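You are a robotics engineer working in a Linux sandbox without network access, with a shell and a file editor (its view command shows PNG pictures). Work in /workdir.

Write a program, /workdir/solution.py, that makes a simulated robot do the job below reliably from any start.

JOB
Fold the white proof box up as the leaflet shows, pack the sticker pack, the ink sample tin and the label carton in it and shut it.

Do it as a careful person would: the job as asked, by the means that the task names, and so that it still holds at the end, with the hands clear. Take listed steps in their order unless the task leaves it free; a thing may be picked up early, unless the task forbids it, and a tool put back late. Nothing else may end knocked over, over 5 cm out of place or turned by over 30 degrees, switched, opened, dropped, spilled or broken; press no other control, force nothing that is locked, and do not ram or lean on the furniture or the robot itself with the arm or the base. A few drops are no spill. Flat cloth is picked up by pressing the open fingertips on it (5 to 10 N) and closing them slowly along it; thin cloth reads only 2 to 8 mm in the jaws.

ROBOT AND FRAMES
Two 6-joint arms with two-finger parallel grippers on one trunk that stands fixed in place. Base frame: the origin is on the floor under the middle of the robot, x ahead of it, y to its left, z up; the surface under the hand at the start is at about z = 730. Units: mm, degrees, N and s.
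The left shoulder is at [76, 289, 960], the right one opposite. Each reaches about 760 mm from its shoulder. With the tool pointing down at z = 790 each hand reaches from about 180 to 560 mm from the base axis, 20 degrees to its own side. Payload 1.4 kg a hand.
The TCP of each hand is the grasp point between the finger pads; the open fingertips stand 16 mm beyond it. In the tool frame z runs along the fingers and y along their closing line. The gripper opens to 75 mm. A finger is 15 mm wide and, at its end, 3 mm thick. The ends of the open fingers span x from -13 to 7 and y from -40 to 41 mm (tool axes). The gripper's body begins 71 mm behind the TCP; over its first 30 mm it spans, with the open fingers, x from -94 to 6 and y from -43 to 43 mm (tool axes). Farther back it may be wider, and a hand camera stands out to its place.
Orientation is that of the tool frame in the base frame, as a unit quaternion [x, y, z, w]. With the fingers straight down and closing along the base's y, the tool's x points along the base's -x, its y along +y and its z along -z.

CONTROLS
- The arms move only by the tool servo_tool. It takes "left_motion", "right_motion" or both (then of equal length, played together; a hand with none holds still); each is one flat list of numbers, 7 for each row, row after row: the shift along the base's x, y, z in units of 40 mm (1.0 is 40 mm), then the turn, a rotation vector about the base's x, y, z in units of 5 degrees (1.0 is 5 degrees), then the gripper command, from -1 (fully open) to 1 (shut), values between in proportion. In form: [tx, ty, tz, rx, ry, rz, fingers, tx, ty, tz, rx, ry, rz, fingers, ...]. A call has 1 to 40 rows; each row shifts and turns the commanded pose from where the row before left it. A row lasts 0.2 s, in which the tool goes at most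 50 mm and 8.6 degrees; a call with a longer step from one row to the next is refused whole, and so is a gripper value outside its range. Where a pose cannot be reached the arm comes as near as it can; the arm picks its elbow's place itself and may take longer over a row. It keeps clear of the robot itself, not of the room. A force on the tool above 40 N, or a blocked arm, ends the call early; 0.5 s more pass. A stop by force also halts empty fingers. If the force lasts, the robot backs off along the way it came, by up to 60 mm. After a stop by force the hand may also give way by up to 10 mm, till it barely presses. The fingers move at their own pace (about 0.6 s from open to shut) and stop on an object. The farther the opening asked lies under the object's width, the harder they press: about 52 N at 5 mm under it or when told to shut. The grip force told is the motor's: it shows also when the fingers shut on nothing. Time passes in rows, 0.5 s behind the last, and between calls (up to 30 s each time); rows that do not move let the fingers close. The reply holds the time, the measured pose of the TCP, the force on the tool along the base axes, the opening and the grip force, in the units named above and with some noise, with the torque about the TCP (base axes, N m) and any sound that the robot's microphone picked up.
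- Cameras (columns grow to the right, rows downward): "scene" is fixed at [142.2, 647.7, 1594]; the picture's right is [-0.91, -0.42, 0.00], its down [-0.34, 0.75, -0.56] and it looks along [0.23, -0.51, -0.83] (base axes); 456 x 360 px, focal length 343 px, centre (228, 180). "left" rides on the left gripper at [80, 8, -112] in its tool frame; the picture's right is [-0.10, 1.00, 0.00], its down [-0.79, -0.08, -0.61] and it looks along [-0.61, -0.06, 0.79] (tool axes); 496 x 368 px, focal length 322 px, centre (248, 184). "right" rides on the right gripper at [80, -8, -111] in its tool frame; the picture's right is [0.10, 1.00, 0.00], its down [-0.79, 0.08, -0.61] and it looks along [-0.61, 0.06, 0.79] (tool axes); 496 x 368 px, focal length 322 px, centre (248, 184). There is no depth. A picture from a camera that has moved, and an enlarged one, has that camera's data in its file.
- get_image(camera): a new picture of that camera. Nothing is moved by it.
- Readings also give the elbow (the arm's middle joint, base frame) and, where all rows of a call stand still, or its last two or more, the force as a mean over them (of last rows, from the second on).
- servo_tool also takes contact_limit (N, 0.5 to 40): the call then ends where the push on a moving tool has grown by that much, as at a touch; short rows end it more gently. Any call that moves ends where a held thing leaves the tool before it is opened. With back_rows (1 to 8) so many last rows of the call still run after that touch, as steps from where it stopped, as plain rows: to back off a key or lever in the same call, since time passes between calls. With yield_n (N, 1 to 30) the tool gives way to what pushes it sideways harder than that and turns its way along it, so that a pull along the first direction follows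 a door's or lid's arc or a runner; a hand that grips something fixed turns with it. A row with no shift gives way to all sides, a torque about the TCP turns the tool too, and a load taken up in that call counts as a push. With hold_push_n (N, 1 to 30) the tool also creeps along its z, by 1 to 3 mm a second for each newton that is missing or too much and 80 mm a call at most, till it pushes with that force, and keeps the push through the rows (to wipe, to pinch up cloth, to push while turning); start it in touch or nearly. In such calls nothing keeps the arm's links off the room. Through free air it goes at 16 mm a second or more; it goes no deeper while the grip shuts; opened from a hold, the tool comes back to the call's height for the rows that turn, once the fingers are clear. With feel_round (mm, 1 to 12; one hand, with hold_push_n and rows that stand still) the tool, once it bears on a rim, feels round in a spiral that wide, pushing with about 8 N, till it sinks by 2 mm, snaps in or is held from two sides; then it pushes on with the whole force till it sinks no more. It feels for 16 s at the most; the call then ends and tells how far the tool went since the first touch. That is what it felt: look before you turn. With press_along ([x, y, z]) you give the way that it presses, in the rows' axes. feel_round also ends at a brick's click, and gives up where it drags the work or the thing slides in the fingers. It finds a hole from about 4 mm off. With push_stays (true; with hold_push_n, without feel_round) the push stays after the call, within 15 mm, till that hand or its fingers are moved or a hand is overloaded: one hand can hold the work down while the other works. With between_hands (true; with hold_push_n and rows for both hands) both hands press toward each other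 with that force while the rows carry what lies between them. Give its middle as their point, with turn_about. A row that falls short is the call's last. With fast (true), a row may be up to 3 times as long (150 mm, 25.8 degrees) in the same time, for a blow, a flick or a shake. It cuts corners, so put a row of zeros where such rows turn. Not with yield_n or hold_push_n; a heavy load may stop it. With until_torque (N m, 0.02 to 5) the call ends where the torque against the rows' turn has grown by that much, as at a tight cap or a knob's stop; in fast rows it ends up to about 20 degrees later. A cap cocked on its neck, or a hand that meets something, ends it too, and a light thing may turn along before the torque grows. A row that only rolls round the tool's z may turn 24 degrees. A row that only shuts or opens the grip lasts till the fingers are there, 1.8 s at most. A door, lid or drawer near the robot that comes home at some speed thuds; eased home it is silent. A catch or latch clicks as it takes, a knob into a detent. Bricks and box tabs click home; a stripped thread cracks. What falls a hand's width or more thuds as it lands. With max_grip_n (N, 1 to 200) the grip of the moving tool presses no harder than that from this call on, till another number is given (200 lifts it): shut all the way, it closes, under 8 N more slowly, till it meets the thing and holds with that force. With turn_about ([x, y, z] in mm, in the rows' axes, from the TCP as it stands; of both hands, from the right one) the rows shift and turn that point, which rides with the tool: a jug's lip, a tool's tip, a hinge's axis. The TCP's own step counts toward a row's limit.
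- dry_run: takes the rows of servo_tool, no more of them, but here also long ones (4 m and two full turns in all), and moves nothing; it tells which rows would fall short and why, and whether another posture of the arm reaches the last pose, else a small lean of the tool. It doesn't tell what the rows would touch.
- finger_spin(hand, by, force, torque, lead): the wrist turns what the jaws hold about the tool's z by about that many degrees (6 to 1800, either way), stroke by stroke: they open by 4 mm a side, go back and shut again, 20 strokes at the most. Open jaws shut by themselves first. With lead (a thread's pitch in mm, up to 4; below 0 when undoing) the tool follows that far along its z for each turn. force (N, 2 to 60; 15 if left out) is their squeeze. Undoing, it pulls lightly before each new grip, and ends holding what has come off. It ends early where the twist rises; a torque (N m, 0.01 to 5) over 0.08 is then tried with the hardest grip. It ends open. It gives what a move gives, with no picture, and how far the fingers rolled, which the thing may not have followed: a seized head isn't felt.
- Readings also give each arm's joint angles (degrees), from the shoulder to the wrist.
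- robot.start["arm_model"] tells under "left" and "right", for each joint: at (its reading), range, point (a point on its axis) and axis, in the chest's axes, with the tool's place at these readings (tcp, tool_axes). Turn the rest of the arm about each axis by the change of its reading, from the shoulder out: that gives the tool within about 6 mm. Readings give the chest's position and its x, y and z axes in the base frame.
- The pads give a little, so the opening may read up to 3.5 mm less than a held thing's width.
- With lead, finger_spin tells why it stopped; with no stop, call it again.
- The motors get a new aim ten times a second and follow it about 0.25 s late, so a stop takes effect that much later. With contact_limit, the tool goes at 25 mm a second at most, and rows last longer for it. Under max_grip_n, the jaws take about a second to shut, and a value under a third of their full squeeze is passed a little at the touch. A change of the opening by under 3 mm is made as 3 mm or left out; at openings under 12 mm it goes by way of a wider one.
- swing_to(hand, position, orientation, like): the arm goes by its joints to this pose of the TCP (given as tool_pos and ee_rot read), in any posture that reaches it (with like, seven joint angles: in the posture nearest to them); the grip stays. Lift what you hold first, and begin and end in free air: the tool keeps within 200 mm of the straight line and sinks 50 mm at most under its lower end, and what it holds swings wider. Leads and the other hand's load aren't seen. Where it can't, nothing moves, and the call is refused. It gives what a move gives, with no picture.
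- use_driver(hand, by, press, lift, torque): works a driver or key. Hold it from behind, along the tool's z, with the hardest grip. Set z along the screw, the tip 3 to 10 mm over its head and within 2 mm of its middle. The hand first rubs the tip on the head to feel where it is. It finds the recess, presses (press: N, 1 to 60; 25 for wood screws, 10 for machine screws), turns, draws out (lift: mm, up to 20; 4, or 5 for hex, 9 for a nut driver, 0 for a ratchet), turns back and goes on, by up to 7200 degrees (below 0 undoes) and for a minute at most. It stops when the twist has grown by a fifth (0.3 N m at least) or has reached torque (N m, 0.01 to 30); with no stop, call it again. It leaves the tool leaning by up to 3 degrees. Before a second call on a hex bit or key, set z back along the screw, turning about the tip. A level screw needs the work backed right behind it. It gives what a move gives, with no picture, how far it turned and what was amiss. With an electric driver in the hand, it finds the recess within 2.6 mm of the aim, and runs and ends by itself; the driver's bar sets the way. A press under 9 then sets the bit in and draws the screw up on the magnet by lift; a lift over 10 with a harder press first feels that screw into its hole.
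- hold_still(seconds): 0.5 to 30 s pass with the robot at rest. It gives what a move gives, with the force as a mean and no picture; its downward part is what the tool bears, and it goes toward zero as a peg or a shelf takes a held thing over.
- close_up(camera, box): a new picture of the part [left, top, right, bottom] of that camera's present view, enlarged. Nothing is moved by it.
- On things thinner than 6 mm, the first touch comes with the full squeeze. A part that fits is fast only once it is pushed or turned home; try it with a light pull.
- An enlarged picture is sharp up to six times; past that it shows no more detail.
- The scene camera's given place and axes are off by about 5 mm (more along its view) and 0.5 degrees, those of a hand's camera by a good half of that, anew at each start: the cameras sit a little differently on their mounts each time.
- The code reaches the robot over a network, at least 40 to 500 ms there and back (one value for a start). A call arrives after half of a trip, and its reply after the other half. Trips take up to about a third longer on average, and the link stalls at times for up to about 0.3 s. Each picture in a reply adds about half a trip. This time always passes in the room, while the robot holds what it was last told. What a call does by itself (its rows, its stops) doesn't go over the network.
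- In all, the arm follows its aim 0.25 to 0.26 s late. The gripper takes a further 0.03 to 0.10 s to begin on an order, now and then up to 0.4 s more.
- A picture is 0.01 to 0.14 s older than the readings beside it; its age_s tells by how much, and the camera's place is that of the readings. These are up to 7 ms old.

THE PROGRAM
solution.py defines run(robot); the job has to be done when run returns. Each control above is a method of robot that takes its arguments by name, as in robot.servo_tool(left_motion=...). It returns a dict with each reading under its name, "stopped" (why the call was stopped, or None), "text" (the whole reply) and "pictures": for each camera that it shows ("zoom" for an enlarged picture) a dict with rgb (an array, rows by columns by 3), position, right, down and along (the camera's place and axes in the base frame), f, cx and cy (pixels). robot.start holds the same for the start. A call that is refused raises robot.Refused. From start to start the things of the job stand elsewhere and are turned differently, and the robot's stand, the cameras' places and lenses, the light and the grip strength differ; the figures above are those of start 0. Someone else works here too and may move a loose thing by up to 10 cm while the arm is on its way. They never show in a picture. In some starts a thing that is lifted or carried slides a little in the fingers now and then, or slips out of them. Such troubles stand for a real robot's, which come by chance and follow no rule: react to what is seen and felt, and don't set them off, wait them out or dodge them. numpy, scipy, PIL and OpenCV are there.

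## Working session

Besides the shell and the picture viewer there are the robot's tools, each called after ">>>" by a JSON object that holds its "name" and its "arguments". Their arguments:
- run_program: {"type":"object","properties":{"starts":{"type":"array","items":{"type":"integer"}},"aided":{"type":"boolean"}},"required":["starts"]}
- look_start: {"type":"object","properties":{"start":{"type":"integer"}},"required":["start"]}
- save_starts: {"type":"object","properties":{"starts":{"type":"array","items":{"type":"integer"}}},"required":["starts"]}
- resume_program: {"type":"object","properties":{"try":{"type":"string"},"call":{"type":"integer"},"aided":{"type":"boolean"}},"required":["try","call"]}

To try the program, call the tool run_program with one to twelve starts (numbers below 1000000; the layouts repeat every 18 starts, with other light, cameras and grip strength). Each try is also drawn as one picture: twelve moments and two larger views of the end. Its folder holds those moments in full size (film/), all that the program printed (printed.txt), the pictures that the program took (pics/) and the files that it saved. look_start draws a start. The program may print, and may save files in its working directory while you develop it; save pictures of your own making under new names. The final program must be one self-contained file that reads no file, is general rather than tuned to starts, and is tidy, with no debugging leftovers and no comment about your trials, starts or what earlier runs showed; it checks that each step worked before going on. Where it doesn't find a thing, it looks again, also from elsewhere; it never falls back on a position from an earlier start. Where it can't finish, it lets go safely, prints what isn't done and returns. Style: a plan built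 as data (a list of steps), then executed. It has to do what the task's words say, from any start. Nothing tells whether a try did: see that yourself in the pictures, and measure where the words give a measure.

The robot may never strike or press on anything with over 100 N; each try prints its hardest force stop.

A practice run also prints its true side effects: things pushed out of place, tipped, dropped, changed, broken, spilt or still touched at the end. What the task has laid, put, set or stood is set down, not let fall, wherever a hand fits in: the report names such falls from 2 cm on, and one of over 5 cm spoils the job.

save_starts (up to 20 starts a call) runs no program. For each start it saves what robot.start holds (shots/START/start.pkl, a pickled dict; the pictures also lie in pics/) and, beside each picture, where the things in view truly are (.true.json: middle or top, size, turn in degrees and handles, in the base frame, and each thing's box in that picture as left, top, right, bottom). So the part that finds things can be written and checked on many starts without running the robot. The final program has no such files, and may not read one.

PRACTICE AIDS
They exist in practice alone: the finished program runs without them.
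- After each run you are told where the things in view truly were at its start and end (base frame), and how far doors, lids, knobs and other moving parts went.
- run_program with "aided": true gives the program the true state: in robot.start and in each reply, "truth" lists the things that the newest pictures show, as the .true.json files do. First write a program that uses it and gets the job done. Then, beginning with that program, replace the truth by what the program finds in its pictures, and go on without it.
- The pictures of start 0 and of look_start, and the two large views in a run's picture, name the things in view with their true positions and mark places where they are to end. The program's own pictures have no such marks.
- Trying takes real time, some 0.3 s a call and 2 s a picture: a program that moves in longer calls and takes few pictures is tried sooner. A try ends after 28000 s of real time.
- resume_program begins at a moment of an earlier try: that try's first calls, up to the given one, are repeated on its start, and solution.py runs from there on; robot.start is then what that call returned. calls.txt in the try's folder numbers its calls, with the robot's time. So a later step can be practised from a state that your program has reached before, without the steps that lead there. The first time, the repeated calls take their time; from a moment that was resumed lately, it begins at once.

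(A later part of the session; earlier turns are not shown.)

```bash
cd /workdir; cat src/8_lid.py src/9_job.py
```

```text
# ---------------------------------------------------------------- the lid

LID = ['lid', 'lid flap', 'left lid wing', 'right lid wing']
LIFTED, RAISED = {'back wall': 16, 'lid': 2}, {'back wall': 44, 'lid': 20}
ASTRIDE = 44    # the opening with which one finger lies on the lid and the other behind the back wall


def on_lid(wall, lid, a, off=0):
    """How far back and how high a spot of the lid's outside is, a given way from its crease."""
    spot = 86.5 + MID * 1j + 49.9 * cis(wall) + (a - (MID + off) * 1j) * cis(wall + lid * (a > 0))
    return spot.real, spot.imag


def on_flap(lid, flap, depth, off=-2):
    """The same for a spot of the flap's outside, with the back wall upright."""
    spot = complex(*on_lid(90, lid, 163.1, -MID)) + (depth - (MID + off) * 1j) * cis(90 + lid + flap)
    return spot.real, spot.imag


class Closer(Folder):
    """Raising the lid and shutting it."""

    def midline(self, yaw, lean, v, z, point=tip()):
        """The fingertips at a place over the box's middle line, the hand leaning toward the back."""
        return self.box.frame() * placed(turn(X, -lean) @ turn(Z, yaw) @ fingers(), vec(0, v, z), point)

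    @action
    def hold_floor(self, arm):
        """Presses the box's floor down with the shut fingertips, leaning away from the lid."""
        def pose(yaw, lean, z):
            return self.midline(yaw, lean, -24, z)
        how = yield Reach(arm, product((90, 270), (-28, -24)), lambda *how: [pose(*how, 70), pose(*how, 2)], lambda yaw, lean: 2 * lean, press=22)
        self.travel(arm, pose(*how, 20), 0, tolerance=3)
        self.move(arm, *touch(pose(*how, 2)), Way(pose(*how, 2), push=[(tip(), -22 * Z)]))

    @action
    def lift_lid(self, arm, top=38):
        """Lifts the lid by its flap, so that it stays high enough for a finger to get under it."""
        flap = self.box.angle['lid flap']

        def pose(flip, lean, rise, up=0):
            R = np.array([np.cross(flip * Z, -Y), flip * Z, -Y]).T @ turn(Y, lean)
            box = self.box.bent({'back wall': rise, 'lid': .2 * rise, 'lid flap': flap + 4 * (rise > 5)})
            return box.panel('lid flap') * placed(R, vec(0, 309.5 + up, MID))
        how = yield Reach(arm, product((1, -1), (0, -15, 15)), lambda *how: [pose(*how, 0, 40), *(pose(*how, a) for a in (0, top / 2, top))],
                          lambda flip, lean: .3 * abs(lean))
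        now = max(0, self.box.angle['back wall'] + .77 * self.box.angle['lid']) / 1.15
        self.travel(arm, pose(*how, now, 40), 30, tolerance=2)
        self.move(arm, Way(pose(*how, now), speed=15), Way(None, 0, rows=5), max_grip_n=16)
        self.move(arm, *[Way(pose(*how, a), rows=1) for a in np.linspace(now, top, 14)])
        self.wait(8)
        self.move(arm, *[Way(pose(*how, a), rows=1) for a in np.linspace(top, .5 * top, 5)], Way(None, 36, rows=4), Way(pose(*how, .45 * top, 45)))

    def behind(self, lean, z):
        """Where the fingertips come down behind the lid."""
        return self.midline(90, lean, on_lid(self.box.angle['back wall'], self.box.angle['lid'], 163)[0] + 26, z)

    @action
    def swing_lid(self, arm):
        """Pushes the lid up from under its far end: first the back wall rises, and once that stands the lid's crease gives."""
        wall, lid = self.box.angle['back wall'], self.box.angle['lid']
        v, z = on_lid(wall, lid, 144, 16)
        path = [(v, max(z, 14)), *(on_lid(*angles, 144) for angles in (*np.linspace((wall + 6, lid), (86, max(lid, 20)), 8), (90, 30), (90, 40)))]
        lean, = yield Reach(arm, product((35, 40, 45)), lambda lean: [self.behind(35, path[0][1]), *(self.midline(90, lean, *p) for p in path[::2])],
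                            lambda lean: .2 * abs(lean - 40), LID)
        self.travel(arm, self.behind(35, path[0][1]), 0, tolerance=3)
        self.move(arm, *[Way(self.midline(90, lean, *p), speed=20) for p in path])
        self.wait(12)
        back = [on_lid(*angles, 144) for angles in ((84, 30), (64, 24), (44, 18), (30, 12))]
        self.move(arm, *[Way(self.midline(90, lean, *p), speed=20) for p in back], Way(self.midline(90, 35, back[-1][0] + 30, back[-1][1])))

    @action
    def hold_front(self, arm):
        """A fingertip on the front wall's top keeps the box from sliding."""
        path = [(-80, 90), (-80, 53), (-125, 95), (-64, 85)]
        self.front = yield Reach(arm, product((90, 270), (-55, -50)), lambda *how: [self.midline(*how, *p) for p in path], lambda yaw, lean: .2 * lean)
        self.travel(arm, self.midline(*self.front, -80, 64), 0, tolerance=1.5)
        T = self.midline(*self.front, -80, 55)
        self.move(arm, Way(T, speed=8), Way(T, push=[(tip(), -12 * Z)]))

    @action
    def lower_lid(self, arm):
        """One finger stands the back wall up and brings the lid most of the way down; the other ends as a stop behind the wall."""
        wall, lid, back = self.box.angle['back wall'], self.box.angle['lid'], self.box.frame().R[:, 1]

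        def pose(lean, wall, lid, off=-4.5):
            return self.midline(90, min(lean, 190 - wall - lid), *on_lid(wall, lid, 42, off), tip(-1, ASTRIDE))
        path = [*np.linspace((wall, lid), (90, max(lid, 44)), 4), (90, 54), (90, 61), (90, 66)]
        lean, = yield Reach(arm, product((40, 45, 50)), lambda lean: [self.behind(lean, 45), *(pose(lean, *p) for p in path[::2]), pose(lean, 90, 90)],
                            lambda lean: .2 * abs(lean - 45), LID)
        self.travel(arm, self.behind(lean, 45), 0, tolerance=4)
        self.move(arm, Way(pose(lean, wall, lid, 30), ASTRIDE), Way(pose(lean, wall, lid, 6)))
        for wall, lid in path[1:]:
            force = lid / 20 * (cos(wall + lid) * Z - sin(wall + lid) * back)
            self.track(arm, pose(lean, wall, lid), tolerance=2, push=[(tip(-1, ASTRIDE), force)])
        self.wait(8)
        self.box = self.box.bent({'back wall': 90, 'lid': 67})

    def feel_lid(self, arm):
        """Notes the box's place from where the fingers astride the lid's crease are, and tells the lid's angle."""
        B = self.box.frame()
        front, rear = B.inv()(arm.true()([tip(side, arm.opening) for side in (-1, 1)]))[:, 1:] @ (1, 1j)
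        self.box = self.box.moved((*B((0, rear.real - 86.5, 0))[:2], self.box.pose[2]))
        return np.angle(-1j * (front - rear.real - 51.4j), True) - 4

    def sight_lid(self, arm, angle):
        """Notes the half-shut lid's angle, near a given one, from a picture from the side."""
        picture = self.peer(arm, self.box.frame()((0, -50, 70)), 400, 15, -20)
        fit = max((Fit(self.box.bent({'lid': angle + by}), [picture], (5, 3, 2), [6 if name in LID[:2] else 2 for name in HINGES], reaches=(7, 5, 4, 3, 2, 2))
                   for by in (-6, -3, 0, 3, 6)), key=Fit.share)
        self.box = self.box.bent({'lid': fit.box.angle['back wall'] + fit.box.angle['lid'] - 91 if fit.share() > .62 else angle})

    def follow_lid(self, arm, angle, down, forward):
        """The way on which the hand that is astride the lid's crease takes the lid to another angle, with its fingers' forces."""
        T, B = arm.true(arm.goal), self.box.frame()
        swing = about(T(tip(1, ASTRIDE)), B.R[:, 0], angle - self.box.angle['lid'])
        self.box = self.box.bent({'lid': angle})
        return Way(swing * T, push=[(tip(-1, ASTRIDE), -down * Z), (tip(1, ASTRIDE), -forward * B.R[:, 1])], rows=5)

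    def lead_flap(self, arm, holder, depth):
        """A fingertip bends the flap back, so far from its crease, and goes down with it to the front wall's top."""
        at, lid, flap = partial(self.midline, *self.front), self.box.angle['lid'], min(self.box.angle['lid flap'], 62)
        v, z = on_flap(lid, flap - 8, depth, 3)
        self.travel(arm, at(v - 16, z + 8), 0, tolerance=2)
        self.track(arm, at(v, z), tolerance=1.5)
        path = [(lid, 3, 2, on_flap(lid, flap + 10, depth), 1), (lid + 1, 2.5, 3.5, on_flap(lid + 1, 90, depth), 3),
                (lid + 2, 3, 4, on_flap(lid + 2, 103, depth - 3), 4), *((a, 4.5, 4.5, on_flap(a, 106, depth - 7), 5) for a in np.linspace(lid + 6, 80, 3))]
        for angle, down, forward, spot, push in path:
            T = at(spot[0], max(spot[1], 56))
            self.play((holder, [self.follow_lid(holder, angle, down, forward)]), (arm, [Way(T, push=[(tip(), push * self.box.frame().R[:, 1])], rows=5)]))
            self.settle(arm, T, 3, tries=2)
            self.settle(holder, holder.true(holder.goal), 2.5, tries=2, gain=.6)
        arm.extra[:] = holder.extra[:] = 0

    def tuck_flap(self, arm, holder):
        """Brings the flap in behind the front wall while the other hand is astride the lid's crease."""
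        at = partial(self.midline, *self.front)
        holder.extra[:], holder.goal = 0, holder.q
        self.move(holder, self.follow_lid(holder, self.box.angle['lid'], 3.3, 1.5))
        self.move(arm, Way(at(-80, 54), rows=3), Way(at(-84, 58)), Way(at(-135, 62)))
        for depth in (31, 26, 21):
            felt = self.feel_lid(holder)
            self.sight_lid(arm, felt)
            bias = self.box.angle['lid'] - felt
            self.lead_flap(arm, holder, depth)
            inside = self.feel_lid(holder) + bias > 76
            self.play((holder, [self.follow_lid(holder, *((86, 5, 1) if inside else (65, 3, 1.5)))]), (arm, [Way(at(-86, 62), rows=5), Way(at(-125, 72))]))
            if inside:
                self.feel_lid(holder)
                self.box = self.box.bent({'lid': 90, 'lid flap': 86})
                return
        raise Trouble('the flap does not go in')

    @action
    def press_lid(self, arm):
        how = yield Reach(arm, product((0, 90, 180, 270), (-10, -20, -30, -40)), lambda *how: [self.midline(*how, -55, z) for z in (110, 53)],
                          lambda yaw, lean: .2 * abs(lean), LID)
        T = self.midline(*how, -55, 53)
        self.travel(arm, T.shifted(40 * Z), 0, tolerance=3)
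        self.move(arm, Way(T, speed=8), Way(T, push=[(tip(), -4 * Z)]))
        self.wait(8)
        self.let_go(arm)
# ---------------------------------------------------------------- the job

SPOTS, YAWS = list(product(range(300, 521, 20), range(0, 341, 20))), np.arange(-22.5, 46, 7.5)
SLIPS = vec((10, -8, -3), (-10, 8, 3), (10, 8, 3), (-10, -8, -3))


class Job(Packer):
    """The steps of the plan, each with its check."""

    def served(self, pose, needs):
        """For how many of these actions in a row, each with its folds, the hands would reach if the box lay there."""
        real = self.box
        if any(np.linalg.norm(pose - other) < 25 for other in self.shunned) and needs[0][1] not in (Job.carry, Job.slide):
            return 0
        try:
            for count, (angles, act, *args) in enumerate(needs):
                self.box = real.moved(pose).bent(angles)
                if not self.feasible(act.reach(self, *args)):
                    return count
            return len(needs)
        finally:
            self.box = real

    def route(self, needs):
        """The next stop on the way to the nearest free place that serves best, or None, and how many of the actions that serves."""
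        here, things = self.box.pose, cKDTree(self.things[:, :2])
        rims = self.box.frame().inv()(self.box.rims())

        def clearance(pose):
            F = planar(*pose)
            points = F(rims)
            return min(things.query(points[:, :2])[0].min(), F([(0, 0, 0), (0, 70, 0)])[:, 0].min() - self.edge - 40,
                       points[:, 0].min() - 100, self.wall + 20 - points[:, 1].max())
        least, best, first = min(16, clearance(here) - 2), (self.served(here, needs), 1), None
        places = np.array([(*spot, yaw) for spot in SPOTS for yaw in (YAWS if self.handles() else here[2:])])
        for pose in sorted(places, key=lambda pose: np.linalg.norm((pose - here) * (1, 1, 2.5))):
            if best == (len(needs), 1):
                break
            count = self.served(pose, needs) if clearance(pose) > 20 else 0
            for margin in (1, .4, 0):
                if (count, margin) > best and all(self.served(pose + margin * slip, needs[:count]) == count for slip in SLIPS):
                    for stop in (np.r_[here[:2], pose[2]], np.r_[pose[:2], here[2]], pose):
                        if min(map(clearance, np.r_[np.linspace(here, stop, 8), np.linspace(stop, pose, 8)])) > least:
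                            best, first = (count, margin), stop
        return first, best[0]

    def bring(self, *needs):
        """Moves the box until the hands reach for these actions, or for as many of the first ones as they can anywhere."""
        for _ in range(7):
            stop, count = self.route(needs)
            if not count:
                raise Trouble('there is no place on the table where the hands reach the box')
            if stop is None:
                return
            needs = needs[:count]
            ways = [({}, act, arm, self.box.pose + part * (stop - self.box.pose))
                    for act in (Job.carry, Job.slide) for part in (1, .5) for arm in self.arms]
            _, act, arm, stop = next((way for way in ways if self.served(self.box.pose, [way])), ways[-1])
            self.park(self.other(arm))
            act(self, arm, stop)
            self.look(arm)
        raise Trouble('the box does not come to where the hands reach it')

    def fold_up(self, name, rest):
        """Folds a panel until it stays at this angle."""
        top, arm, laid = max(52, rest / SPRING + 2), self.left, []
        strokes = [({name: 0}, Job.ratchet, arm, name, top), ({name: 50}, Job.roll, arm, name, top), ({name: 70}, Job.lay, arm, name, top)]
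        for tries in range(18):
            now = self.box.angle[name]
            if now > rest - 3 - len(laid):
                return
            stage = int(now > 45) + int(now > 64)
            self.bring(*strokes[stage:1 + int(rest > 48) + int(rest > 67)])
            self.park(self.right)
            strokes[stage][1](self, arm, name, min(top + (6 + sum(laid)) * (stage == 2), 174))
            self.look(arm, name, at=(*HINGES[name][1], 0))
            if stage == 2:
                laid.append(min(12, (rest - self.box.angle[name]) / SPRING))
            elif self.box.angle[name] < now + 4:
                self.failed.append(self.chosen)
        raise Trouble(f'the {name} does not stay up')

    def turn_ears(self):
        left, right = self.arms
        holds = {name: (right, list(product((-60, 0, 60), (-112, -168))), (Job.roll_ear, left, name, 143)) for name in EARS}
        self.look(left, *EARS)
        for name in EARS * 2:
            if self.box.angle[name] < 70:
                self.bring(*(({}, Job.hold, *holds[ear]) for ear in sorted(EARS, key=name.__ne__) if self.box.angle[ear] < 70))
                self.park(left)
                self.hold(*holds[name])
                self.roll_ear(left, name, 143)
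                self.park(left)
                self.let_go(right)
                self.park(right)
                self.look(left, name, HINGES[name][0])
        if min(self.box.angle[name] for name in EARS) < 70:
            raise Trouble('an ear does not stay in')

    def lock_front(self):
        left, right = self.arms
        work, spots = [Job.lift_front, Job.roll_front], [(0, 20), (0, 45)]
        holds = [(angles, Job.hold, left, spots, (act, right)) for angles, act in zip(({}, {'front wall': 45}), work)]
        for _ in range(7):
            if self.box.angle['front wall'] > 82:
                return
            stage = int(self.box.angle['front wall'] > 30)
            if not stage:
                self.fold_up('inner wall', 19)
            self.bring(*holds[stage:])
            self.park(right)
            self.hold(*holds[stage][2:])
            self.sounds = ''
            work[stage](self, right)
            if stage and right.opening < PINCHED + 1:
                self.box = self.box.bent({**TRAY, 'wall top': 58, 'inner wall': 122})
                self.let_go(left)
                with suppress(Trouble):
                    self.look(left, at=(0, 30, 0))
                    self.press_top(left, right)
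                self.park(left)
            self.let_go(right, 26 if self.clicked() else OPEN)
            self.leave()
            self.box = self.box.bent(TRAY if self.clicked() else {'wall top': 6 + 14 * stage})
            self.look(left, 'front wall', *['inner wall'] * (not self.clicked()), at=(0, -50, 20))
        raise Trouble('the tabs do not click home')

    def lid_work(self, stage):
        """The actions at the box from a stage on: lifting the lid, swinging it up, packing, shutting."""
        left, right = self.arms
        stages = [[({}, Job.lift_lid, left)], [(LIFTED, Job.swing_lid, left), ({}, Job.hold_floor, right)],
                  [(RAISED, Job.transfer, right, name) for name in self.items if self.within_reach(name)],
                  [(RAISED, Job.hold_front, right), (RAISED, Job.lower_lid, left)]]
        return chain(*stages[stage:])

    def look_at_lid(self):
        self.park(self.left)
        self.look(self.right, 'back wall', 'lid', 'lid flap', at=(0, 80, 40), farther=70)

    def raise_lid(self):
        left, right = self.arms
        for _ in range(5):
            height = on_lid(self.box.angle['back wall'], self.box.angle['lid'], 144)[1]
            if height > 130 and self.box.angle['back wall'] > 28:
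                return
            stage = int(height > 32)
            self.bring(*self.lid_work(stage))
            self.park(left)
            self.hold_floor(right)
            (self.lift_lid, self.swing_lid)[stage](left)
            self.box = self.box.bent((LIFTED, RAISED)[stage])
            self.let_go(right)
            self.look_at_lid()
        raise Trouble('the lid does not stay up')

    def within_reach(self, name):
        return any(self.right.solve(grasp(self.items[name], *how).shifted(60 * Z))[1] > 3
                   for how in product(range(0, 360, 180 if ITEMS[name].width < ITEMS[name].length else 30), range(-40, 41, 10), (0, -8, 8)))

    def pack(self):
        """Packs the items in their order; one that lies too far comes last, and is drawn nearer first."""
        for name in sorted(self.items, key=lambda name: not self.within_reach(name)):
            for _ in range(7):
                self.park(self.left)
                self.seek_item(name)
                if self.inside(self.items[name]):
                    break
                if self.within_reach(name):
                    self.bring(({}, Job.transfer, self.right, name), *self.lid_work(2))
                    self.park(self.left)
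                    self.transfer(self.right, name)
                else:
                    self.draw_near(self.right, name)
            else:
                raise Trouble(f'the {name} is not in the box')
            del self.items[name]
            self.list_things()

    def is_shut(self):
        return self.box.angle['back wall'] + self.box.angle['lid'] > 172

    def shut(self):
        left, right = self.arms
        self.list_things()
        if self.is_shut():
            return
        self.bring(*self.lid_work(3))
        self.look_at_lid()
        try:
            self.hold_front(right)
            self.lower_lid(left)
            self.tuck_flap(right, left)
            self.press_lid(right)
        finally:
            self.things = np.concatenate([self.things, *(self.box.bent({'back wall': 50, 'lid': lid}).raised() for lid in (20, 40, 60))])
        self.leave()
        self.wait(10)
        self.look_at_lid()
        if not self.is_shut():
            raise Trouble('the lid does not stay shut')

    def leave(self):
        """Lets go of whatever the hands touch, and takes them away."""
        for arm in sorted(self.arms, key=lambda arm: -lowest(arm.true())) * 2:
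            with suppress(Trouble, self.robot.Refused):
                if lowest(arm.true()) < CRUISE - 10:
                    self.let_go(arm, min(OPEN, arm.opening + 20))
                self.park(arm)

    def attempt(self, creases, step, *args):
        """Does a step; after trouble the hands let go, the box is looked at anew, and the step is begun again elsewhere."""
        self.failed, self.shunned = [], []
        for tries_left in (3, 2, 1, 0):
            try:
                if self.shunned and 'lid' in creases:
                    self.look_at_lid()
                elif self.shunned and creases:
                    self.look(self.left, *creases)
                return step(self, *args)
            except (Trouble, self.robot.Refused) as trouble:
                if not tries_left:
                    raise
                print(f'Once more, since {trouble}')
                self.failed.append(self.chosen)
                self.shunned.append(self.box.pose)
                self.leave()


PLAN = [    # what is done, the creases that it works on, and how it is done
    ('find the blank and map the table', [], Job.survey),
    ('stand the right side up', ['right side'], Job.fold_up, 'right side', 86),
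    ('stand the left side up', ['left side'], Job.fold_up, 'left side', 86),
    ('turn the four ears in', SIDES + EARS, Job.turn_ears),
    ('roll the front wall over the ears and lock it', ['front wall', 'wall top', 'inner wall'], Job.lock_front),
    ('fold the left wing of the lid', ['left lid wing'], Job.fold_up, 'left lid wing', 89),
    ('fold the right wing of the lid', ['right lid wing'], Job.fold_up, 'right lid wing', 89),
    ('fold the flap of the lid', ['lid flap'], Job.fold_up, 'lid flap', 60),
    ('raise the back wall and the lid', ['back wall', 'lid'], Job.raise_lid),
    ('pack the three items', ['back wall', 'lid'], Job.pack),
    ('shut the lid and tuck its flap in', ['back wall', 'lid'], Job.shut),
]


def run(robot):
    job = Job(robot)
    for done, (what, *how) in enumerate(PLAN):
        try:
            job.attempt(*how)
        except (Trouble, robot.Refused) as trouble:
            print(f'Stopped, since {trouble}. Not done:', '; '.join(what for what, *_ in PLAN[done:]))
            break
        print('Done:', what)
    job.leave()
```

```bash
cd /workdir; cat src/4a_vision.py
```

```text
# ---------------------------------------------------------------- seeing the box

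SLOT = [(31.5, -81.3), (31.5, -76.7), (68, -76.7), (68, -81.3)]
SHEET_CORNER, SHEET_SCALE = vec(-150, -200), 4


def draw_sheet():
    """The flat blank as a raster of panel numbers, 255 where there is no card."""
    sheet = np.full((550 * SHEET_SCALE, 300 * SHEET_SCALE), 255, np.uint8)
    for i, name in enumerate(PANELS):
        cv2.fillPoly(sheet, [np.int32(np.rint((outline(name) - SHEET_CORNER) * SHEET_SCALE))], i)
    return sheet


SHEET = draw_sheet()


def panel_at(points):
    i = np.clip(np.rint((points[..., :2] - SHEET_CORNER) * SHEET_SCALE), 0, np.array(SHEET.shape[::-1]) - 1).astype(int)
    return SHEET[i[..., 1], i[..., 0]]


def edge_samples():
    """Spots along the blank's cut edges and creases: panel, place, way out of the panel, and whether it is a crease."""
    found = []
    loops = [*((i, outline(name)) for i, name in enumerate(PANELS)), (0, np.array(SLOT)), (0, np.array(SLOT)[::-1] * (-1, 1))]
    for i, corners in loops:
        for a, b in zip(corners, np.roll(corners, -1, 0)):
            n, out = int(np.linalg.norm(b - a) / 5), unit(b - a)[::-1] * (1, -1)
            for spot in a + (b - a) * (np.arange(n)[:, None] + .5) / max(n, 1):
                beside = panel_at(spot + out)
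                crease = i > 0 and beside == PANELS.index(HINGES[PANELS[i]][0])
                if crease or beside in (255, i):
                    found.append((i, *spot, MID, *out, 0, crease))
    found = np.array(found)
    return found[:, 0].astype(int), found[:, 1:4], found[:, 4:7], found[:, 7] > 0


EDGE_PANEL, EDGE_SPOT, EDGE_OUT, EDGE_CREASE = edge_samples()


def marks(box, picture):
    """The box's edges that a camera should see: places, tangents (dark on their left), panels, and whether the dark side is known."""
    frames, eye = [box.panel(name) for name in PANELS], picture.camera.p
    R, origin = np.array([F.R for F in frames]), np.array([F.p for F in frames])
    spot = np.einsum('nij,nj->ni', R[EDGE_PANEL], EDGE_SPOT) + origin[EDGE_PANEL]
    out, up = np.einsum('nij,nj->ni', R[EDGE_PANEL], EDGE_OUT), R[EDGE_PANEL, :, 2]
    ray = eye - spot
    far = np.linalg.norm(ray, axis=1)
    facing, ahead = (ray * up).sum(1) / far, (ray * out).sum(1) / far
    face = np.where(facing > 0, 1, -1)[:, None] * up
    cut = ~EDGE_CREASE & (2 * MID * ahead * picture.f / far > .7)
    folded = vec(0, *box.angle.values())[EDGE_PANEL] > 35
    near = np.where(EDGE_CREASE, folded & (np.abs(facing) > .15), cut | (np.abs(facing) > .1))
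    beyond = cut & (2 * MID * ahead * picture.f / far > 1.6) & (spot[:, 2] > TABLE + 6)
    inward = np.where(EDGE_CREASE & (facing > 0), MID, 0)[:, None] * out
    P = np.r_[(spot + MID * face - inward)[near], (spot - MID * face)[beyond]]
    dark = np.r_[np.where(cut[:, None], -face, out)[near], face[beyond]]
    T = np.cross(up, out)
    T = np.r_[T[near], T[beyond]]
    T *= np.sign((np.cross(P - eye, T) * dark).sum(1))[:, None]
    panel = np.r_[EDGE_PANEL[near], EDGE_PANEL[beyond]]
    signed = np.r_[(cut | (~EDGE_CREASE & (face[:, 2] > .85)))[near], beyond[beyond]]

    local, lens = np.einsum('pji,pnj->pni', R, P - origin[:, None]), np.einsum('pji,pj->pi', R, eye - origin)[:, None]
    index, hidden = np.arange(len(PANELS))[:, None], False
    for level in (0, 2 * MID):
        t = (level - local[..., 2]) / (lens[..., 2] - local[..., 2] + 1e-9)
        hit = panel_at(local + t[..., None] * (lens - local)) == index
        hidden |= (hit & (t > .004) & (t < 1) & (index != panel)).any(0)
    return P[~hidden], T[~hidden], panel[~hidden], signed[~hidden]


def sample(image, at):
    return cv2.remap(image, at[..., 0].astype(np.float32), at[..., 1].astype(np.float32), cv2.INTER_LINEAR)


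def tidy(mask, *steps):
    """Closes gaps (size above zero) and removes specks (below zero), in that order of steps."""
    mask = np.uint8(mask)
    for size in steps:
        mask = cv2.morphologyEx(mask, cv2.MORPH_CLOSE if size > 0 else cv2.MORPH_OPEN, np.ones((abs(size),) * 2))
    return mask


class Picture:
    """A hand camera's picture, its edges, and where the camera was; what is dark and within these balls is the robot."""

    def __init__(self, arm, picture, balls):
        self.arm, self.q, self.camera = arm, arm.q.copy(), arm.camera(arm.q)
        self.rgb, self.f, self.centre = picture['rgb'], picture['f'], vec(picture['cx'], picture['cy']) - .5
        grey = cv2.GaussianBlur(np.float32(self.rgb.min(2)), (0, 0), 1.5)
        rays = np.dstack([*(np.mgrid[:grey.shape[0]:4, :grey.shape[1]:4][::-1] - self.centre[:, None, None]), np.full(grey[::4, ::4].shape, self.f)])
        centres = self.camera.inv()(balls[:, :3])
        ahead = rays @ centres.T / np.linalg.norm(rays, axis=2, keepdims=True)
        within = ((ahead > 0) & ((centres ** 2).sum(1) - ahead ** 2 < balls[:, 3] ** 2)).any(2)
        robot = tidy(grey < .4 * np.percentile(grey, 90), -5) & cv2.resize(np.uint8(within), grey.shape[::-1])
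        self.clear = np.pad(1 - cv2.dilate(robot, np.ones((9, 9)))[2:-2, 2:-2], 2)

    @lru_cache(maxsize=4)
    def slope(self):
        shade = np.log(cv2.GaussianBlur(np.float32(self.rgb.min(2)), (0, 0), .8) + 10)
        return np.dstack([cv2.Sobel(shade, cv2.CV_32F, *d) * self.clear / 8 for d in ((1, 0), (0, 1))])

    def pixels(self, points):
        d = (points - self.camera.p) @ self.camera.R
        return self.centre + self.f * d[..., :2] / np.maximum(d[..., 2:], 1e-3)

    def normals(self, P, T):
        n = np.cross(P - self.camera.p, T) @ self.camera.R[:, :2]
        return n / np.linalg.norm(n, axis=-1, keepdims=True)

    def shows(self, points):
        return sample(self.clear, np.clip(self.pixels(points), -9, 999)[None])[0] > 0

    @lru_cache(maxsize=4)
    def spread(self, reach):
        """For 16 directions, and 8 of either sign: by how many percent edges within so many pixels are commoner than by chance."""
        (gx, gy), size = np.moveaxis(self.slope(), 2, 0), (reach | 1,) * 2
        maps = np.zeros((24, *gx.shape), np.int8)
        for k in range(24):
            c, s = np.float32((cos(22.5 * k), sin(22.5 * k)))
            across = -gx * c - gy * s
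            strong = np.clip(((across if k < 16 else np.abs(across)) - np.abs(gx * s - gy * c) - .006) / .025, 0, 1)
            wide = cv2.blur(cv2.dilate(strong, np.ones(size)), size)
            maps[k] = np.rint(100 * (wide - cv2.blur(wide, (8 * reach + 15,) * 2) - .15) * self.clear)
        return maps

    def evidence(self, P, T, signed, reach):
        """How much better than by chance edges run within so many pixels of these marks."""
        at = np.clip(np.rint(self.pixels(P)), 0, np.array(self.clear.shape[::-1]) - 1).astype(int)
        n = self.normals(P, T)
        k = np.rint(np.arctan2(n[..., 1], n[..., 0]) * 8 / np.pi).astype(int) % 16
        return self.spread(reach)[np.where(signed, k, 16 + k % 8), at[..., 1], at[..., 0]].sum(-1, dtype=float) / 100

    def match(self, P, T, signed, reach):
        """For each mark: the image normal, how many pixels along it the edge lies, and how plain that edge is."""
        n, steps = self.normals(P, T), np.arange(-reach - .5, reach + .6, .5)
        g = sample(self.slope(), self.pixels(P)[:, None] + steps[:, None] * n[:, None])
        across, along = -(g * n[:, None]).sum(2), g[..., 0] * n[:, 1:] - g[..., 1] * n[:, :1]
        rise = np.where(signed[:, None], across, np.abs(across)) - .7 * np.abs(along)
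        peak = (rise[:, 1:-1] >= rise[:, :-2]) & (rise[:, 1:-1] >= rise[:, 2:])
        k = 1 + (peak * np.minimum(rise, .03 + .1 * rise)[:, 1:-1] * (1 - .5 * (steps[1:-1] / reach) ** 2)).argmax(1)
        before, top, after = (rise[np.arange(len(k)), k + d] for d in (-1, 0, 1))
        offset = steps[k] + .25 * np.clip((after - before) / np.maximum(2 * top - before - after, 1e-6), -1, 1)
        return n, offset, np.clip((top - .006) / .02, 0, 1) * peak.any(1)


def search_pose(box, pictures, span, swing, step, but=(), keep=1):
    """The best poses of the box within a span of millimetres and a swing of degrees."""
    grid = np.arange(-span, span + .1, step)
    shifts = np.array([(x, y, 0) for x in grid for y in grid])
    loose = CARRIES[:, [name in but for name in HINGES]].any(1)
    rated = []
    for yaw in np.arange(-swing, swing + .1, step / 2.5):
        trial, score = box.moved(box.pose + (0, 0, yaw)), 0
        for picture in pictures:
            P, T, panel, signed = marks(trial, picture)
            use = np.flatnonzero(~loose[panel])[::1 + int(step > 3) + int(step > 6)]
            reach = int(round(1.5 * step * picture.f / np.linalg.norm(picture.camera.p - box.frame().p)))
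            score = score + picture.evidence(P[use] + shifts[:, None], T[use], signed[use], min(reach, 15))
        rated += [(score[i], trial.pose + shifts[i]) for i in np.argsort(-score)[:keep]]
    best = []
    for _, pose in sorted(rated, key=lambda r: -r[0]):
        if len(best) < keep and all(np.linalg.norm((pose - other) * (1, 1, 2.5)) > 3 * step for other in best):
            best.append(pose)
    return best


def search_angles(box, pictures, names):
    """The angles of one crease, or of two in a row, that the pictures bear out best; what is seen along the first does not count."""
    C = box.crease(names[0])

    def score(angles, reach):
        total, trial = 0, box.bent(dict(zip(names, angles)))
        for picture in pictures:
            P, T, _, signed = marks(trial, picture)
            rays = P - picture.camera.p
            off = np.abs(rays @ unit(np.cross(C(MID * Z) - picture.camera.p, C.R[:, 1]))) > .016 * np.linalg.norm(rays, axis=1)
            total += picture.evidence(P[off], T[off], signed[off], reach)
        return total
    grid = list(product(range(-6, 126, 3)))
    if len(names) > 1:
        rough = sorted(product(range(0, 91, 9), range(-4, 124, 6)), key=lambda angles: -score(angles, 11))[:4]
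        grid = {(a + i, b + k - i) for a, b in rough for i, k in product((-6, -3, 0, 3, 6), (-4, -2, 0, 2, 4))}
    return dict(zip(names, max(grid, key=lambda angles: score(angles, 3))))


class Fit:
    """The box's pose and angles and the cameras' places, refined until the model's edges lie on the pictures'."""

    def __init__(self, box, pictures, pose=(8, 8, 3), angles=0, camera=(1.2, .25), reaches=(5, 4, 3, 2, 2)):
        self.box, self.pictures = box.moved(box.pose), pictures
        cameras, size = [picture.camera for picture in pictures], 3 + len(HINGES)
        prior = np.r_[pose, np.broadcast_to(angles, len(HINGES)), np.tile(np.repeat(camera, 3), len(pictures))].clip(1e-3) ** -2.
        x = np.zeros(len(prior))
        for reach in reaches:
            self.rows = [self.equations(picture, reach) for picture in pictures]
            J = np.concatenate([np.c_[Jb, np.kron(np.eye(len(pictures))[i], Jc)] for i, (Jb, Jc, *_) in enumerate(self.rows)])
            offset, plain, self.panel = (np.concatenate([row[k] for row in self.rows]) for k in (2, 3, 4))
            step = np.zeros_like(x)
            for _ in range(4):
                weight = .5 * plain / (1 + ((offset - J @ step) / (.3 * reach)) ** 2) ** 2
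                H = J.T @ (J * weight[:, None]) + np.diag(prior)
                step = np.linalg.solve(H, J.T @ (weight * offset) - prior * x)
            x += step
            self.box = box.moved(box.pose + x[:3]).bent({name: box.angle[name] + a for name, a in zip(HINGES, x[3:size])})
            for picture, C, d in zip(pictures, cameras, x[size:].reshape(-1, 6)):
                picture.camera = C * Frame(d[:3], from_rotvec(d[3:]))
        self.matched = plain * (np.abs(offset - J @ step) < 1.2)
        self.information, self.doubt = H[-6:, -6:], np.sqrt(np.diag(np.linalg.inv(H)))
        self.cameras = [picture.camera for picture in pictures]
        for picture, C in zip(pictures, cameras):
            picture.camera = C

    def equations(self, picture, reach):
        """How each mark's pixel moves with the box and with the camera, where its edge is seen, how plainly, and its panel."""
        P, T, panel, signed = marks(self.box, picture)
        seen = picture.shows(P)
        if not seen.any():
            return np.zeros((0, 3 + len(HINGES))), np.zeros((0, 6)), np.zeros(0), np.zeros(0), np.zeros(0, int)
        P, T, panel, signed = P[seen], T[seen], panel[seen], signed[seen]
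        n, offset, plain = picture.match(P, T, signed, reach)
        d = (P - picture.camera.p) @ picture.camera.R
        local = picture.f * np.c_[n, -(n * d[:, :2]).sum(1) / d[:, 2]] / d[:, 2:]
        g = local @ picture.camera.R.T
        creases = [self.box.crease(name) for name in HINGES]
        turns = np.array([(np.cross(-C.R[:, 1], P - C(MID * Z)) * g).sum(1) for C in creases]).T * CARRIES[panel]
        yaw = (np.cross(Z, P - self.box.frame().p) * g).sum(1)
        return np.c_[g[:, :2], np.radians(np.c_[yaw, turns])], -np.c_[local, np.radians(np.cross(d, local))], offset, plain, panel

    def share(self, name=None):
        """The share of the marks in view that lie on edges: of the whole box, or of what a crease carries."""
        own = np.ones(len(self.panel), bool) if name is None else CARRIES[self.panel, list(HINGES).index(name)]
        return self.matched[own].sum() / (own.sum() + 5)


def sight(box, picture, span, swing, step):
    """Looks for the flat blank with a camera whose place is only roughly known; None if it is not there."""
    fits = [Fit(box.moved(pose), [picture], pose=(0, 0, 0), camera=(15, 3), reaches=(12, 9, 7, 5, 4, 3, 2, 2))
            for pose in search_pose(box, [picture], span, swing, step, keep=6)]
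    best = max(fits, key=lambda fit: fit.matched.sum() * fit.share())
    return best if best.share() > .6 and best.matched.sum() > 50 else None


ERROR_SIZES = vec(.5, .7, .7, 4, 4, 4, 15, 8, 8, 3, 3, 2, .3, .3, .3)


def calibrate(arms, pose, sightings):
    """Sets the arms' errors so that all sightings agree on one pose of the blank, and returns that pose."""
    slack = np.diag(np.repeat((.35, .08), 3) ** 2)
    weights = [np.linalg.cholesky(np.linalg.inv(np.linalg.inv(fit.information) + slack)).T for fit in sightings]
    seen = [fit.box.frame().inv() * fit.cameras[0] for fit in sightings]

    def misfit(x):
        errors, blank, out = x[3:].reshape(len(arms), -1), planar(*x[:3]), []
        for fit, W, C in zip(sightings, weights, seen):
            picture = fit.pictures[0]
            D = (blank * C).inv() * picture.arm.camera(picture.q, errors[arms.index(picture.arm)])
            r = W @ np.r_[D.p, np.degrees((D.R - D.R.T)[[2, 0, 1], [1, 2, 0]] / 2)]
            out.append(r / (1 + r @ r / 16) ** .25)
        return np.r_[np.concatenate(out), (errors / ERROR_SIZES).ravel()]
    x = least_squares(misfit, np.r_[pose, np.concatenate([arm.error for arm in arms])], x_scale=np.r_[9, 9, 2, np.tile(ERROR_SIZES, len(arms))], max_nfev=12).x
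    for arm, error in zip(arms, x[3:].reshape(len(arms), -1)):
        arm.error = error
    return x[:3]
```

```bash
cd /workdir; cat dev/harness.py dev/x_all.py dev/l.sh dev/f.sh dev/v.sh; cat build.py
```

```text
"""development harness: logging, truth, checkpoints.  Loaded by a stub solution.py"""
import sys,os,pickle,traceback,importlib.util,time,inspect
import numpy as np
sys.path.insert(0,'/workdir/dev')
from an import boxpose
np.set_printoptions(precision=1,suppress=True,linewidth=200)
SHORT={'left side':'LS','right side':'RS','front wall':'FW','wall top':'WT','inner wall':'IW','back wall':'BW','lid':'LID','lid flap':'FL','left lid wing':'LW','right lid wing':'RW','left front ear':'LFE','right front ear':'RFE','left back ear':'LBE','right back ear':'RBE'}
def load(path):
    spec=importlib.util.spec_from_file_location('prog',path); P=importlib.util.module_from_spec(spec); sys.modules['prog']=P; spec.loader.exec_module(P); return P
class Tap:
    """counts calls, records pictures and truth"""
    def __init__(s,r): s.r=r; s.n=0; s.start=r.start; s.Refused=r.Refused; s.rec=[]; s.truth={}; s.fresh=set(); s.seen=set(); s.t=0; s.last=''; s.job=None; s.log=open('log.txt','w'); s.take(r.start)
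    def say(s,*a,v=0): print(('    ' if v else '')+' '.join(str(x) for x in a),file=s.log,flush=True)
    def take(s,r):
        if r.get('truth'):
            s.truth.update({t['name']:t for t in r['truth']}); s.fresh={t['name'] for t in r['truth']}
    def pose(s):
        if 'white proof box' not in s.fresh: return None
        o,y=boxpose([s.truth[k] for k in s.fresh]); return np.array([o[0],o[1],y])
    def angles(s): return {k:s.truth['white proof box '+k]['now'] for k in SHORT if 'white proof box '+k in s.fresh}
    def __getattr__(s,k):
        f=getattr(s.r,k)
        def g(**a):
            s.n+=1; r=f(**a); s.t=r.get('time',s.t)
            if k in('get_image','close_up'):
                s.take(r); j=s.job
                s.rec.append(dict(n=s.n,cam=a['camera'],pic=list(r['pictures'].values())[0],truth=r.get('truth'),q={x.hand:x.q.copy() for x in j.arms},w={x.hand:x.opening for x in j.arms},err={x.hand:x.error.copy() for x in j.arms},pose=j.box.pose.copy(),angle=dict(j.box.angle)))
            elif k=='dry_run':
                if 'would fall short' in r['text']: s.say('dry',r['text'][:170],v=1)
            else:
                ex=[l[:170] for l in r['text'].split('\n') if l and not l.startswith(('time','left_','right_','chest','left joints allow','right joints allow','stops so','head pan')) and (l not in s.seen or 'hardest' not in l)]; s.seen|=set(r['text'].split('\n'))&{l for l in r['text'].split('\n') if 'hardest' in l}
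                if ex: s.say('  !!',s.n,caller(),*ex)
            return r
        return g
def caller():
    out=[]; f=sys._getframe(1)
    while f:
        if f.f_globals.get('__name__') in('prog',) or f.f_code.co_name=='go':
            if f.f_code.co_name not in('play','move','run','<genexpr>','do','<listcomp>'): out.append(f.f_code.co_name)
        f=f.f_back
    return '<'.join(out[:2])
def why(P,j,reach):
    arm=reach.arm; pts=np.r_[j.box.raised(reach.but),j.things]; out=[]; beside=P.occupied(j.other(arm))
    for o in reach.options:
        M=[]; Ts=reach.poses(*o)
        for T in Ts:
            q,m=arm.solve(T); S=P.spheres(arm,q); M.append([m,P.room(T,pts)-3,j.elbow_room(S,pts)/2,P.gap(S,beside)/2-2])
        for q in P.aims(arm,Ts,reach.press): S=P.spheres(arm,q); M.append([99,99,j.elbow_room(S,P.NOBODY)/2,P.gap(S,beside)/2-2])
        M=np.array(M); out.append((M.min(),o,M.min(0),M.argmin(0)))
    if not out: return 'no options'
    r=max(out,key=lambda r:r[0]); return f'{np.array(r[1],float)} ik,room,trunk,other {r[2]} {r[3]}'
def instrument(P,tap):
    H=P.Hands; play=H.play; choose=H.choose
    def play2(j,*parts,**o):
        r=play(j,*parts,**o); B=j.box.frame().inv()
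        for a,_ in parts:
            tap.say(tap.n,caller(),a.hand[0],B(a.true()(P.tip())),'miss',B.R@(a.true()(P.tip())-a.true(a.goal)(P.tip())),'w',a.opening,'F',np.round(B.R@a.force),'dq',a.q-a.goal,v=1)
        return r
    def choose2(j,reach):
        reach=reach._replace(options=list(reach.options)); arm,poses=reach.arm,reach.poses
        try: o=choose(j,reach)
        except P.Trouble: tap.say('  why',caller(),why(P,j,reach)); raise
        if not caller().startswith('peer'): tap.last=getattr(poses,'__qualname__','').split('.')[1]+str([round(float(v)) for v in o]).replace(' ','')
        tap.say('choose',caller(),arm.hand[0],np.array(o,float),'ease %.1f'%next(j.rated(reach._replace(options=[o]),P.occupied(j.other(arm))))[1],v=1); return o
    H.play=play2; H.choose=choose2
    route=P.Job.route
    def route2(j,needs):
        t=time.process_time(); r=route(j,needs)
        if r[0] is not None or r[1]<len(needs): tap.say('  route',needs[0][1].__name__,f'{r[1]}/{len(needs)}',needs[r[1]][1].__name__ if r[1]<len(needs) else '',j.box.pose,'->',r[0],'%.0fs'%(time.process_time()-t))
        return r
    P.Job.route=route2
    if hasattr(P.Eyes,'look'):
        look=P.Eyes.look
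        def look2(j,*a,**k):
            old=dict(j.box.angle); n=len(tap.rec); r=look(j,*a,**k); tp=tap.pose(); ta=tap.angles()
            if tp is not None:
                if not hasattr(j,'gauge'): j.gauge=j.box.pose-tp
                tp=tp+j.gauge
            tap.rec[-1]['after']=(j.box.pose.copy(),dict(j.box.angle))
            tap.say(f'  {tap.last} p{n}-{len(tap.rec)-1} t{tap.t:.0f}',j.box.pose,'' if tp is None else f'e{j.box.pose-tp}','s%.2f'%r.share(),
                    *[f"{v}={j.box.angle[k]:.0f}"+(f"({ta[k]:.0f})" if k in ta else '') for k,v in SHORT.items() if abs(j.box.angle[k]-old[k])>3 or abs(j.box.angle[k]-ta.get(k,j.box.angle[k]))>4])
            return r
        P.Eyes.look=look2
    glance=P.Eyes.glance
    def glance2(j,arm):
        old=j.box.pose.copy(); r=glance(j,arm); tp=tap.pose()
        tap.say(f'  glance p{len(tap.rec)-1} s%.2f n%.0f'%(r.share(),r.matched.sum()),'by',r.box.pose-old,'' if tp is None else f'e{r.box.pose-tp-j.gauge}'); return r
    P.Eyes.glance=glance2
def mark(tap,note=''):
    j=tap.job; pickle.dump(({k:v for k,v in vars(j).items() if k!='robot'},tap.truth),open(f'state_{tap.n}.pkl','wb')); tap.say('==',tap.n,f't{tap.t:.0f}',note)
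def drive(P,robot,go,resume=None,cls='Job'):
    tap=Tap(robot); instrument(P,tap); C=getattr(P,cls)
    if isinstance(resume,list):
        def off(r):
            d=pickle.load(open(f'/workdir/runs/{r[0]}/state_{r[1]}.pkl','rb'))[0]
            return sum(np.abs(a.q-np.array(robot.start[a.hand+'_joint angles'])[P.JOINTS]).sum() for a in d['arms'])
        resume=min(resume,key=off); tap.say('resume',resume,'off %.1f'%off(resume))
    if resume:
        j=C.__new__(C); d,tap.truth=pickle.load(open(f'/workdir/runs/{resume[0]}/state_{resume[1]}.pkl','rb')); vars(j).update(dict(failed=[],shunned=[],chosen=None),**d); j.robot=tap; tap.n=resume[1]
        for a in j.arms: a.push=getattr(a,'push',())
    else:
        j=C(tap); pickle.dump({k:v for k,v in robot.start.items()},open('start.pkl','wb'))
    tap.job=j
    try: go(j,tap)
    except Exception: tap.say(traceback.format_exc()[-600:])
    finally: pickle.dump(tap.rec,open('rec.pkl','wb')); tap.say('end',tap.n,f't{tap.t:.0f}')
def steps(P,j,tap,first,last=99):
    P.print=lambda *a: (tap.say('PRINT',*a),mark(tap,'trouble'))
    for i,(what,*how) in list(enumerate(P.PLAN))[first:last]:
        j.attempt(*how)
        if i==0: tap.say('blank',j.box.pose,tap.pose(),'edge',j.edge,'pics',len(tap.rec)); j.look(j.left)
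        mark(tap,f'{i} {what}')
    j.leave()
def truth(j,tap,arm,note='',keys=None):
    """a picture only for the sake of the truth"""
    tap.get_image(camera=arm.hand); ta=tap.angles(); tp=tap.pose()
    if tp is not None and hasattr(j,'gauge'): tp=tp+j.gauge-j.box.pose
    tap.say('  T',tap.n,note,f'p{len(tap.rec)-1}',tp,*[f'{SHORT[k]}={v:.0f}' for k,v in ta.items() if (SHORT[k] in keys.split() if keys else abs(v)>2)])
EARS_DONE=[('080_start0',793),('080_start6',971),('080_start10',1011),('080_start11',669),('080_start13',791),('080_start16',750)]
def run(robot): drive(P,robot,go)
def go(j,tap):
    settle,let_go=Job.settle,Job.let_go
    def where(j):
        B=j.box.frame().inv(); l,r=j.arms
        return f"{B(l.true()(tip(-1,l.opening)))[1:]}{B(l.true()(tip(1,l.opening)))[1:]} R{B(r.true()(tip()))[1:]} lid{j.box.angle['lid']:.0f}"
    def settle2(j,arm,*p,**k):
        settle(j,arm,*p,**k)
        if k.get('gain')==.6: truth(j,tap,j.right,where(j),'BW LID FL')
    def let_go2(j,arm,*p):
        if sys._getframe(1).f_code.co_name in('lock_front','press_top') and arm is j.left and j.box.angle['front wall']>30: truth(j,tap,j.right,f'w{j.right.opening} c{j.sounds.count("click")}','FW WT IW LS LFE RFE')
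        let_go(j,arm,*p)
    Job.settle,Job.let_go=settle2,let_go2
    steps(P,j,tap,0)
#!/bin/bash
# l.sh RUN STARTS...  short logs
r=$1; shift
for s in "$@"; do echo "=== $s"; grep -v "^    \|^  File\|^Traceback\|^$\|^~\|^\^" /workdir/runs/${r}_start$s/log.txt | sed 's/ hand out of reach, approached as far as the arm can//; s/; the commanded pose is now the measured one//; s/ (the readings are from after the stop)//; s/ p\([0-9]*\)-\([0-9]*\) t[0-9]*/ p\2/; s/  */ /g' | cut -c1-${W:-170} | tail -${N:-60}; done
#!/bin/bash
for r in "$@"; do echo == $r; grep -v "^    \|^  File\|^Traceback\|^$" /workdir/runs/$r/log.txt | sed 's/  */ /g; s/\[ /[/g; s/ p[0-9]* / /; s/; the commanded pose is now the measured one//; s/ (the readings are from after the stop)//' | cut -c1-${W:-140} | tail -${N:-50}; done
#!/bin/bash
# v.sh RUN START FROM TO  verbose lines by call number
awk -v a=$3 -v b=$4 '{n=($1=="!!")?$2:$1} n+0>=a && n+0<=b' /workdir/runs/$1_start$2/log.txt | grep -v "travel<view" | sed 's/<[a-z_]*//; s/  */ /g; s/\[ /[/g; s/; the commanded pose is now the measured one//' | cut -c1-${W:-150}
"""build.py            -> solution.py, self-contained
   build.py FILE       -> development stub that runs FILE's go(j, tap) on a snapshot of the sources"""
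import glob,sys,os
code='\n\n'.join(open(f).read() for f in sorted(glob.glob('/workdir/src/[0-9]*.py')))
if len(sys.argv)==1:
    open('/workdir/solution.py','w').write(code)
else:
    os.makedirs('/workdir/dev/built',exist_ok=True)
    path='/workdir/dev/built/prog_%03d.py'%len(glob.glob('/workdir/dev/built/prog_*.py')); open(path,'w').write(code)
    open('/workdir/solution.py','w').write(f"import sys; sys.path.insert(0,'/workdir/dev')\nfrom harness import *\nP=load('{path}')\nfrom prog import *\n"+open(sys.argv[1]).read())
```

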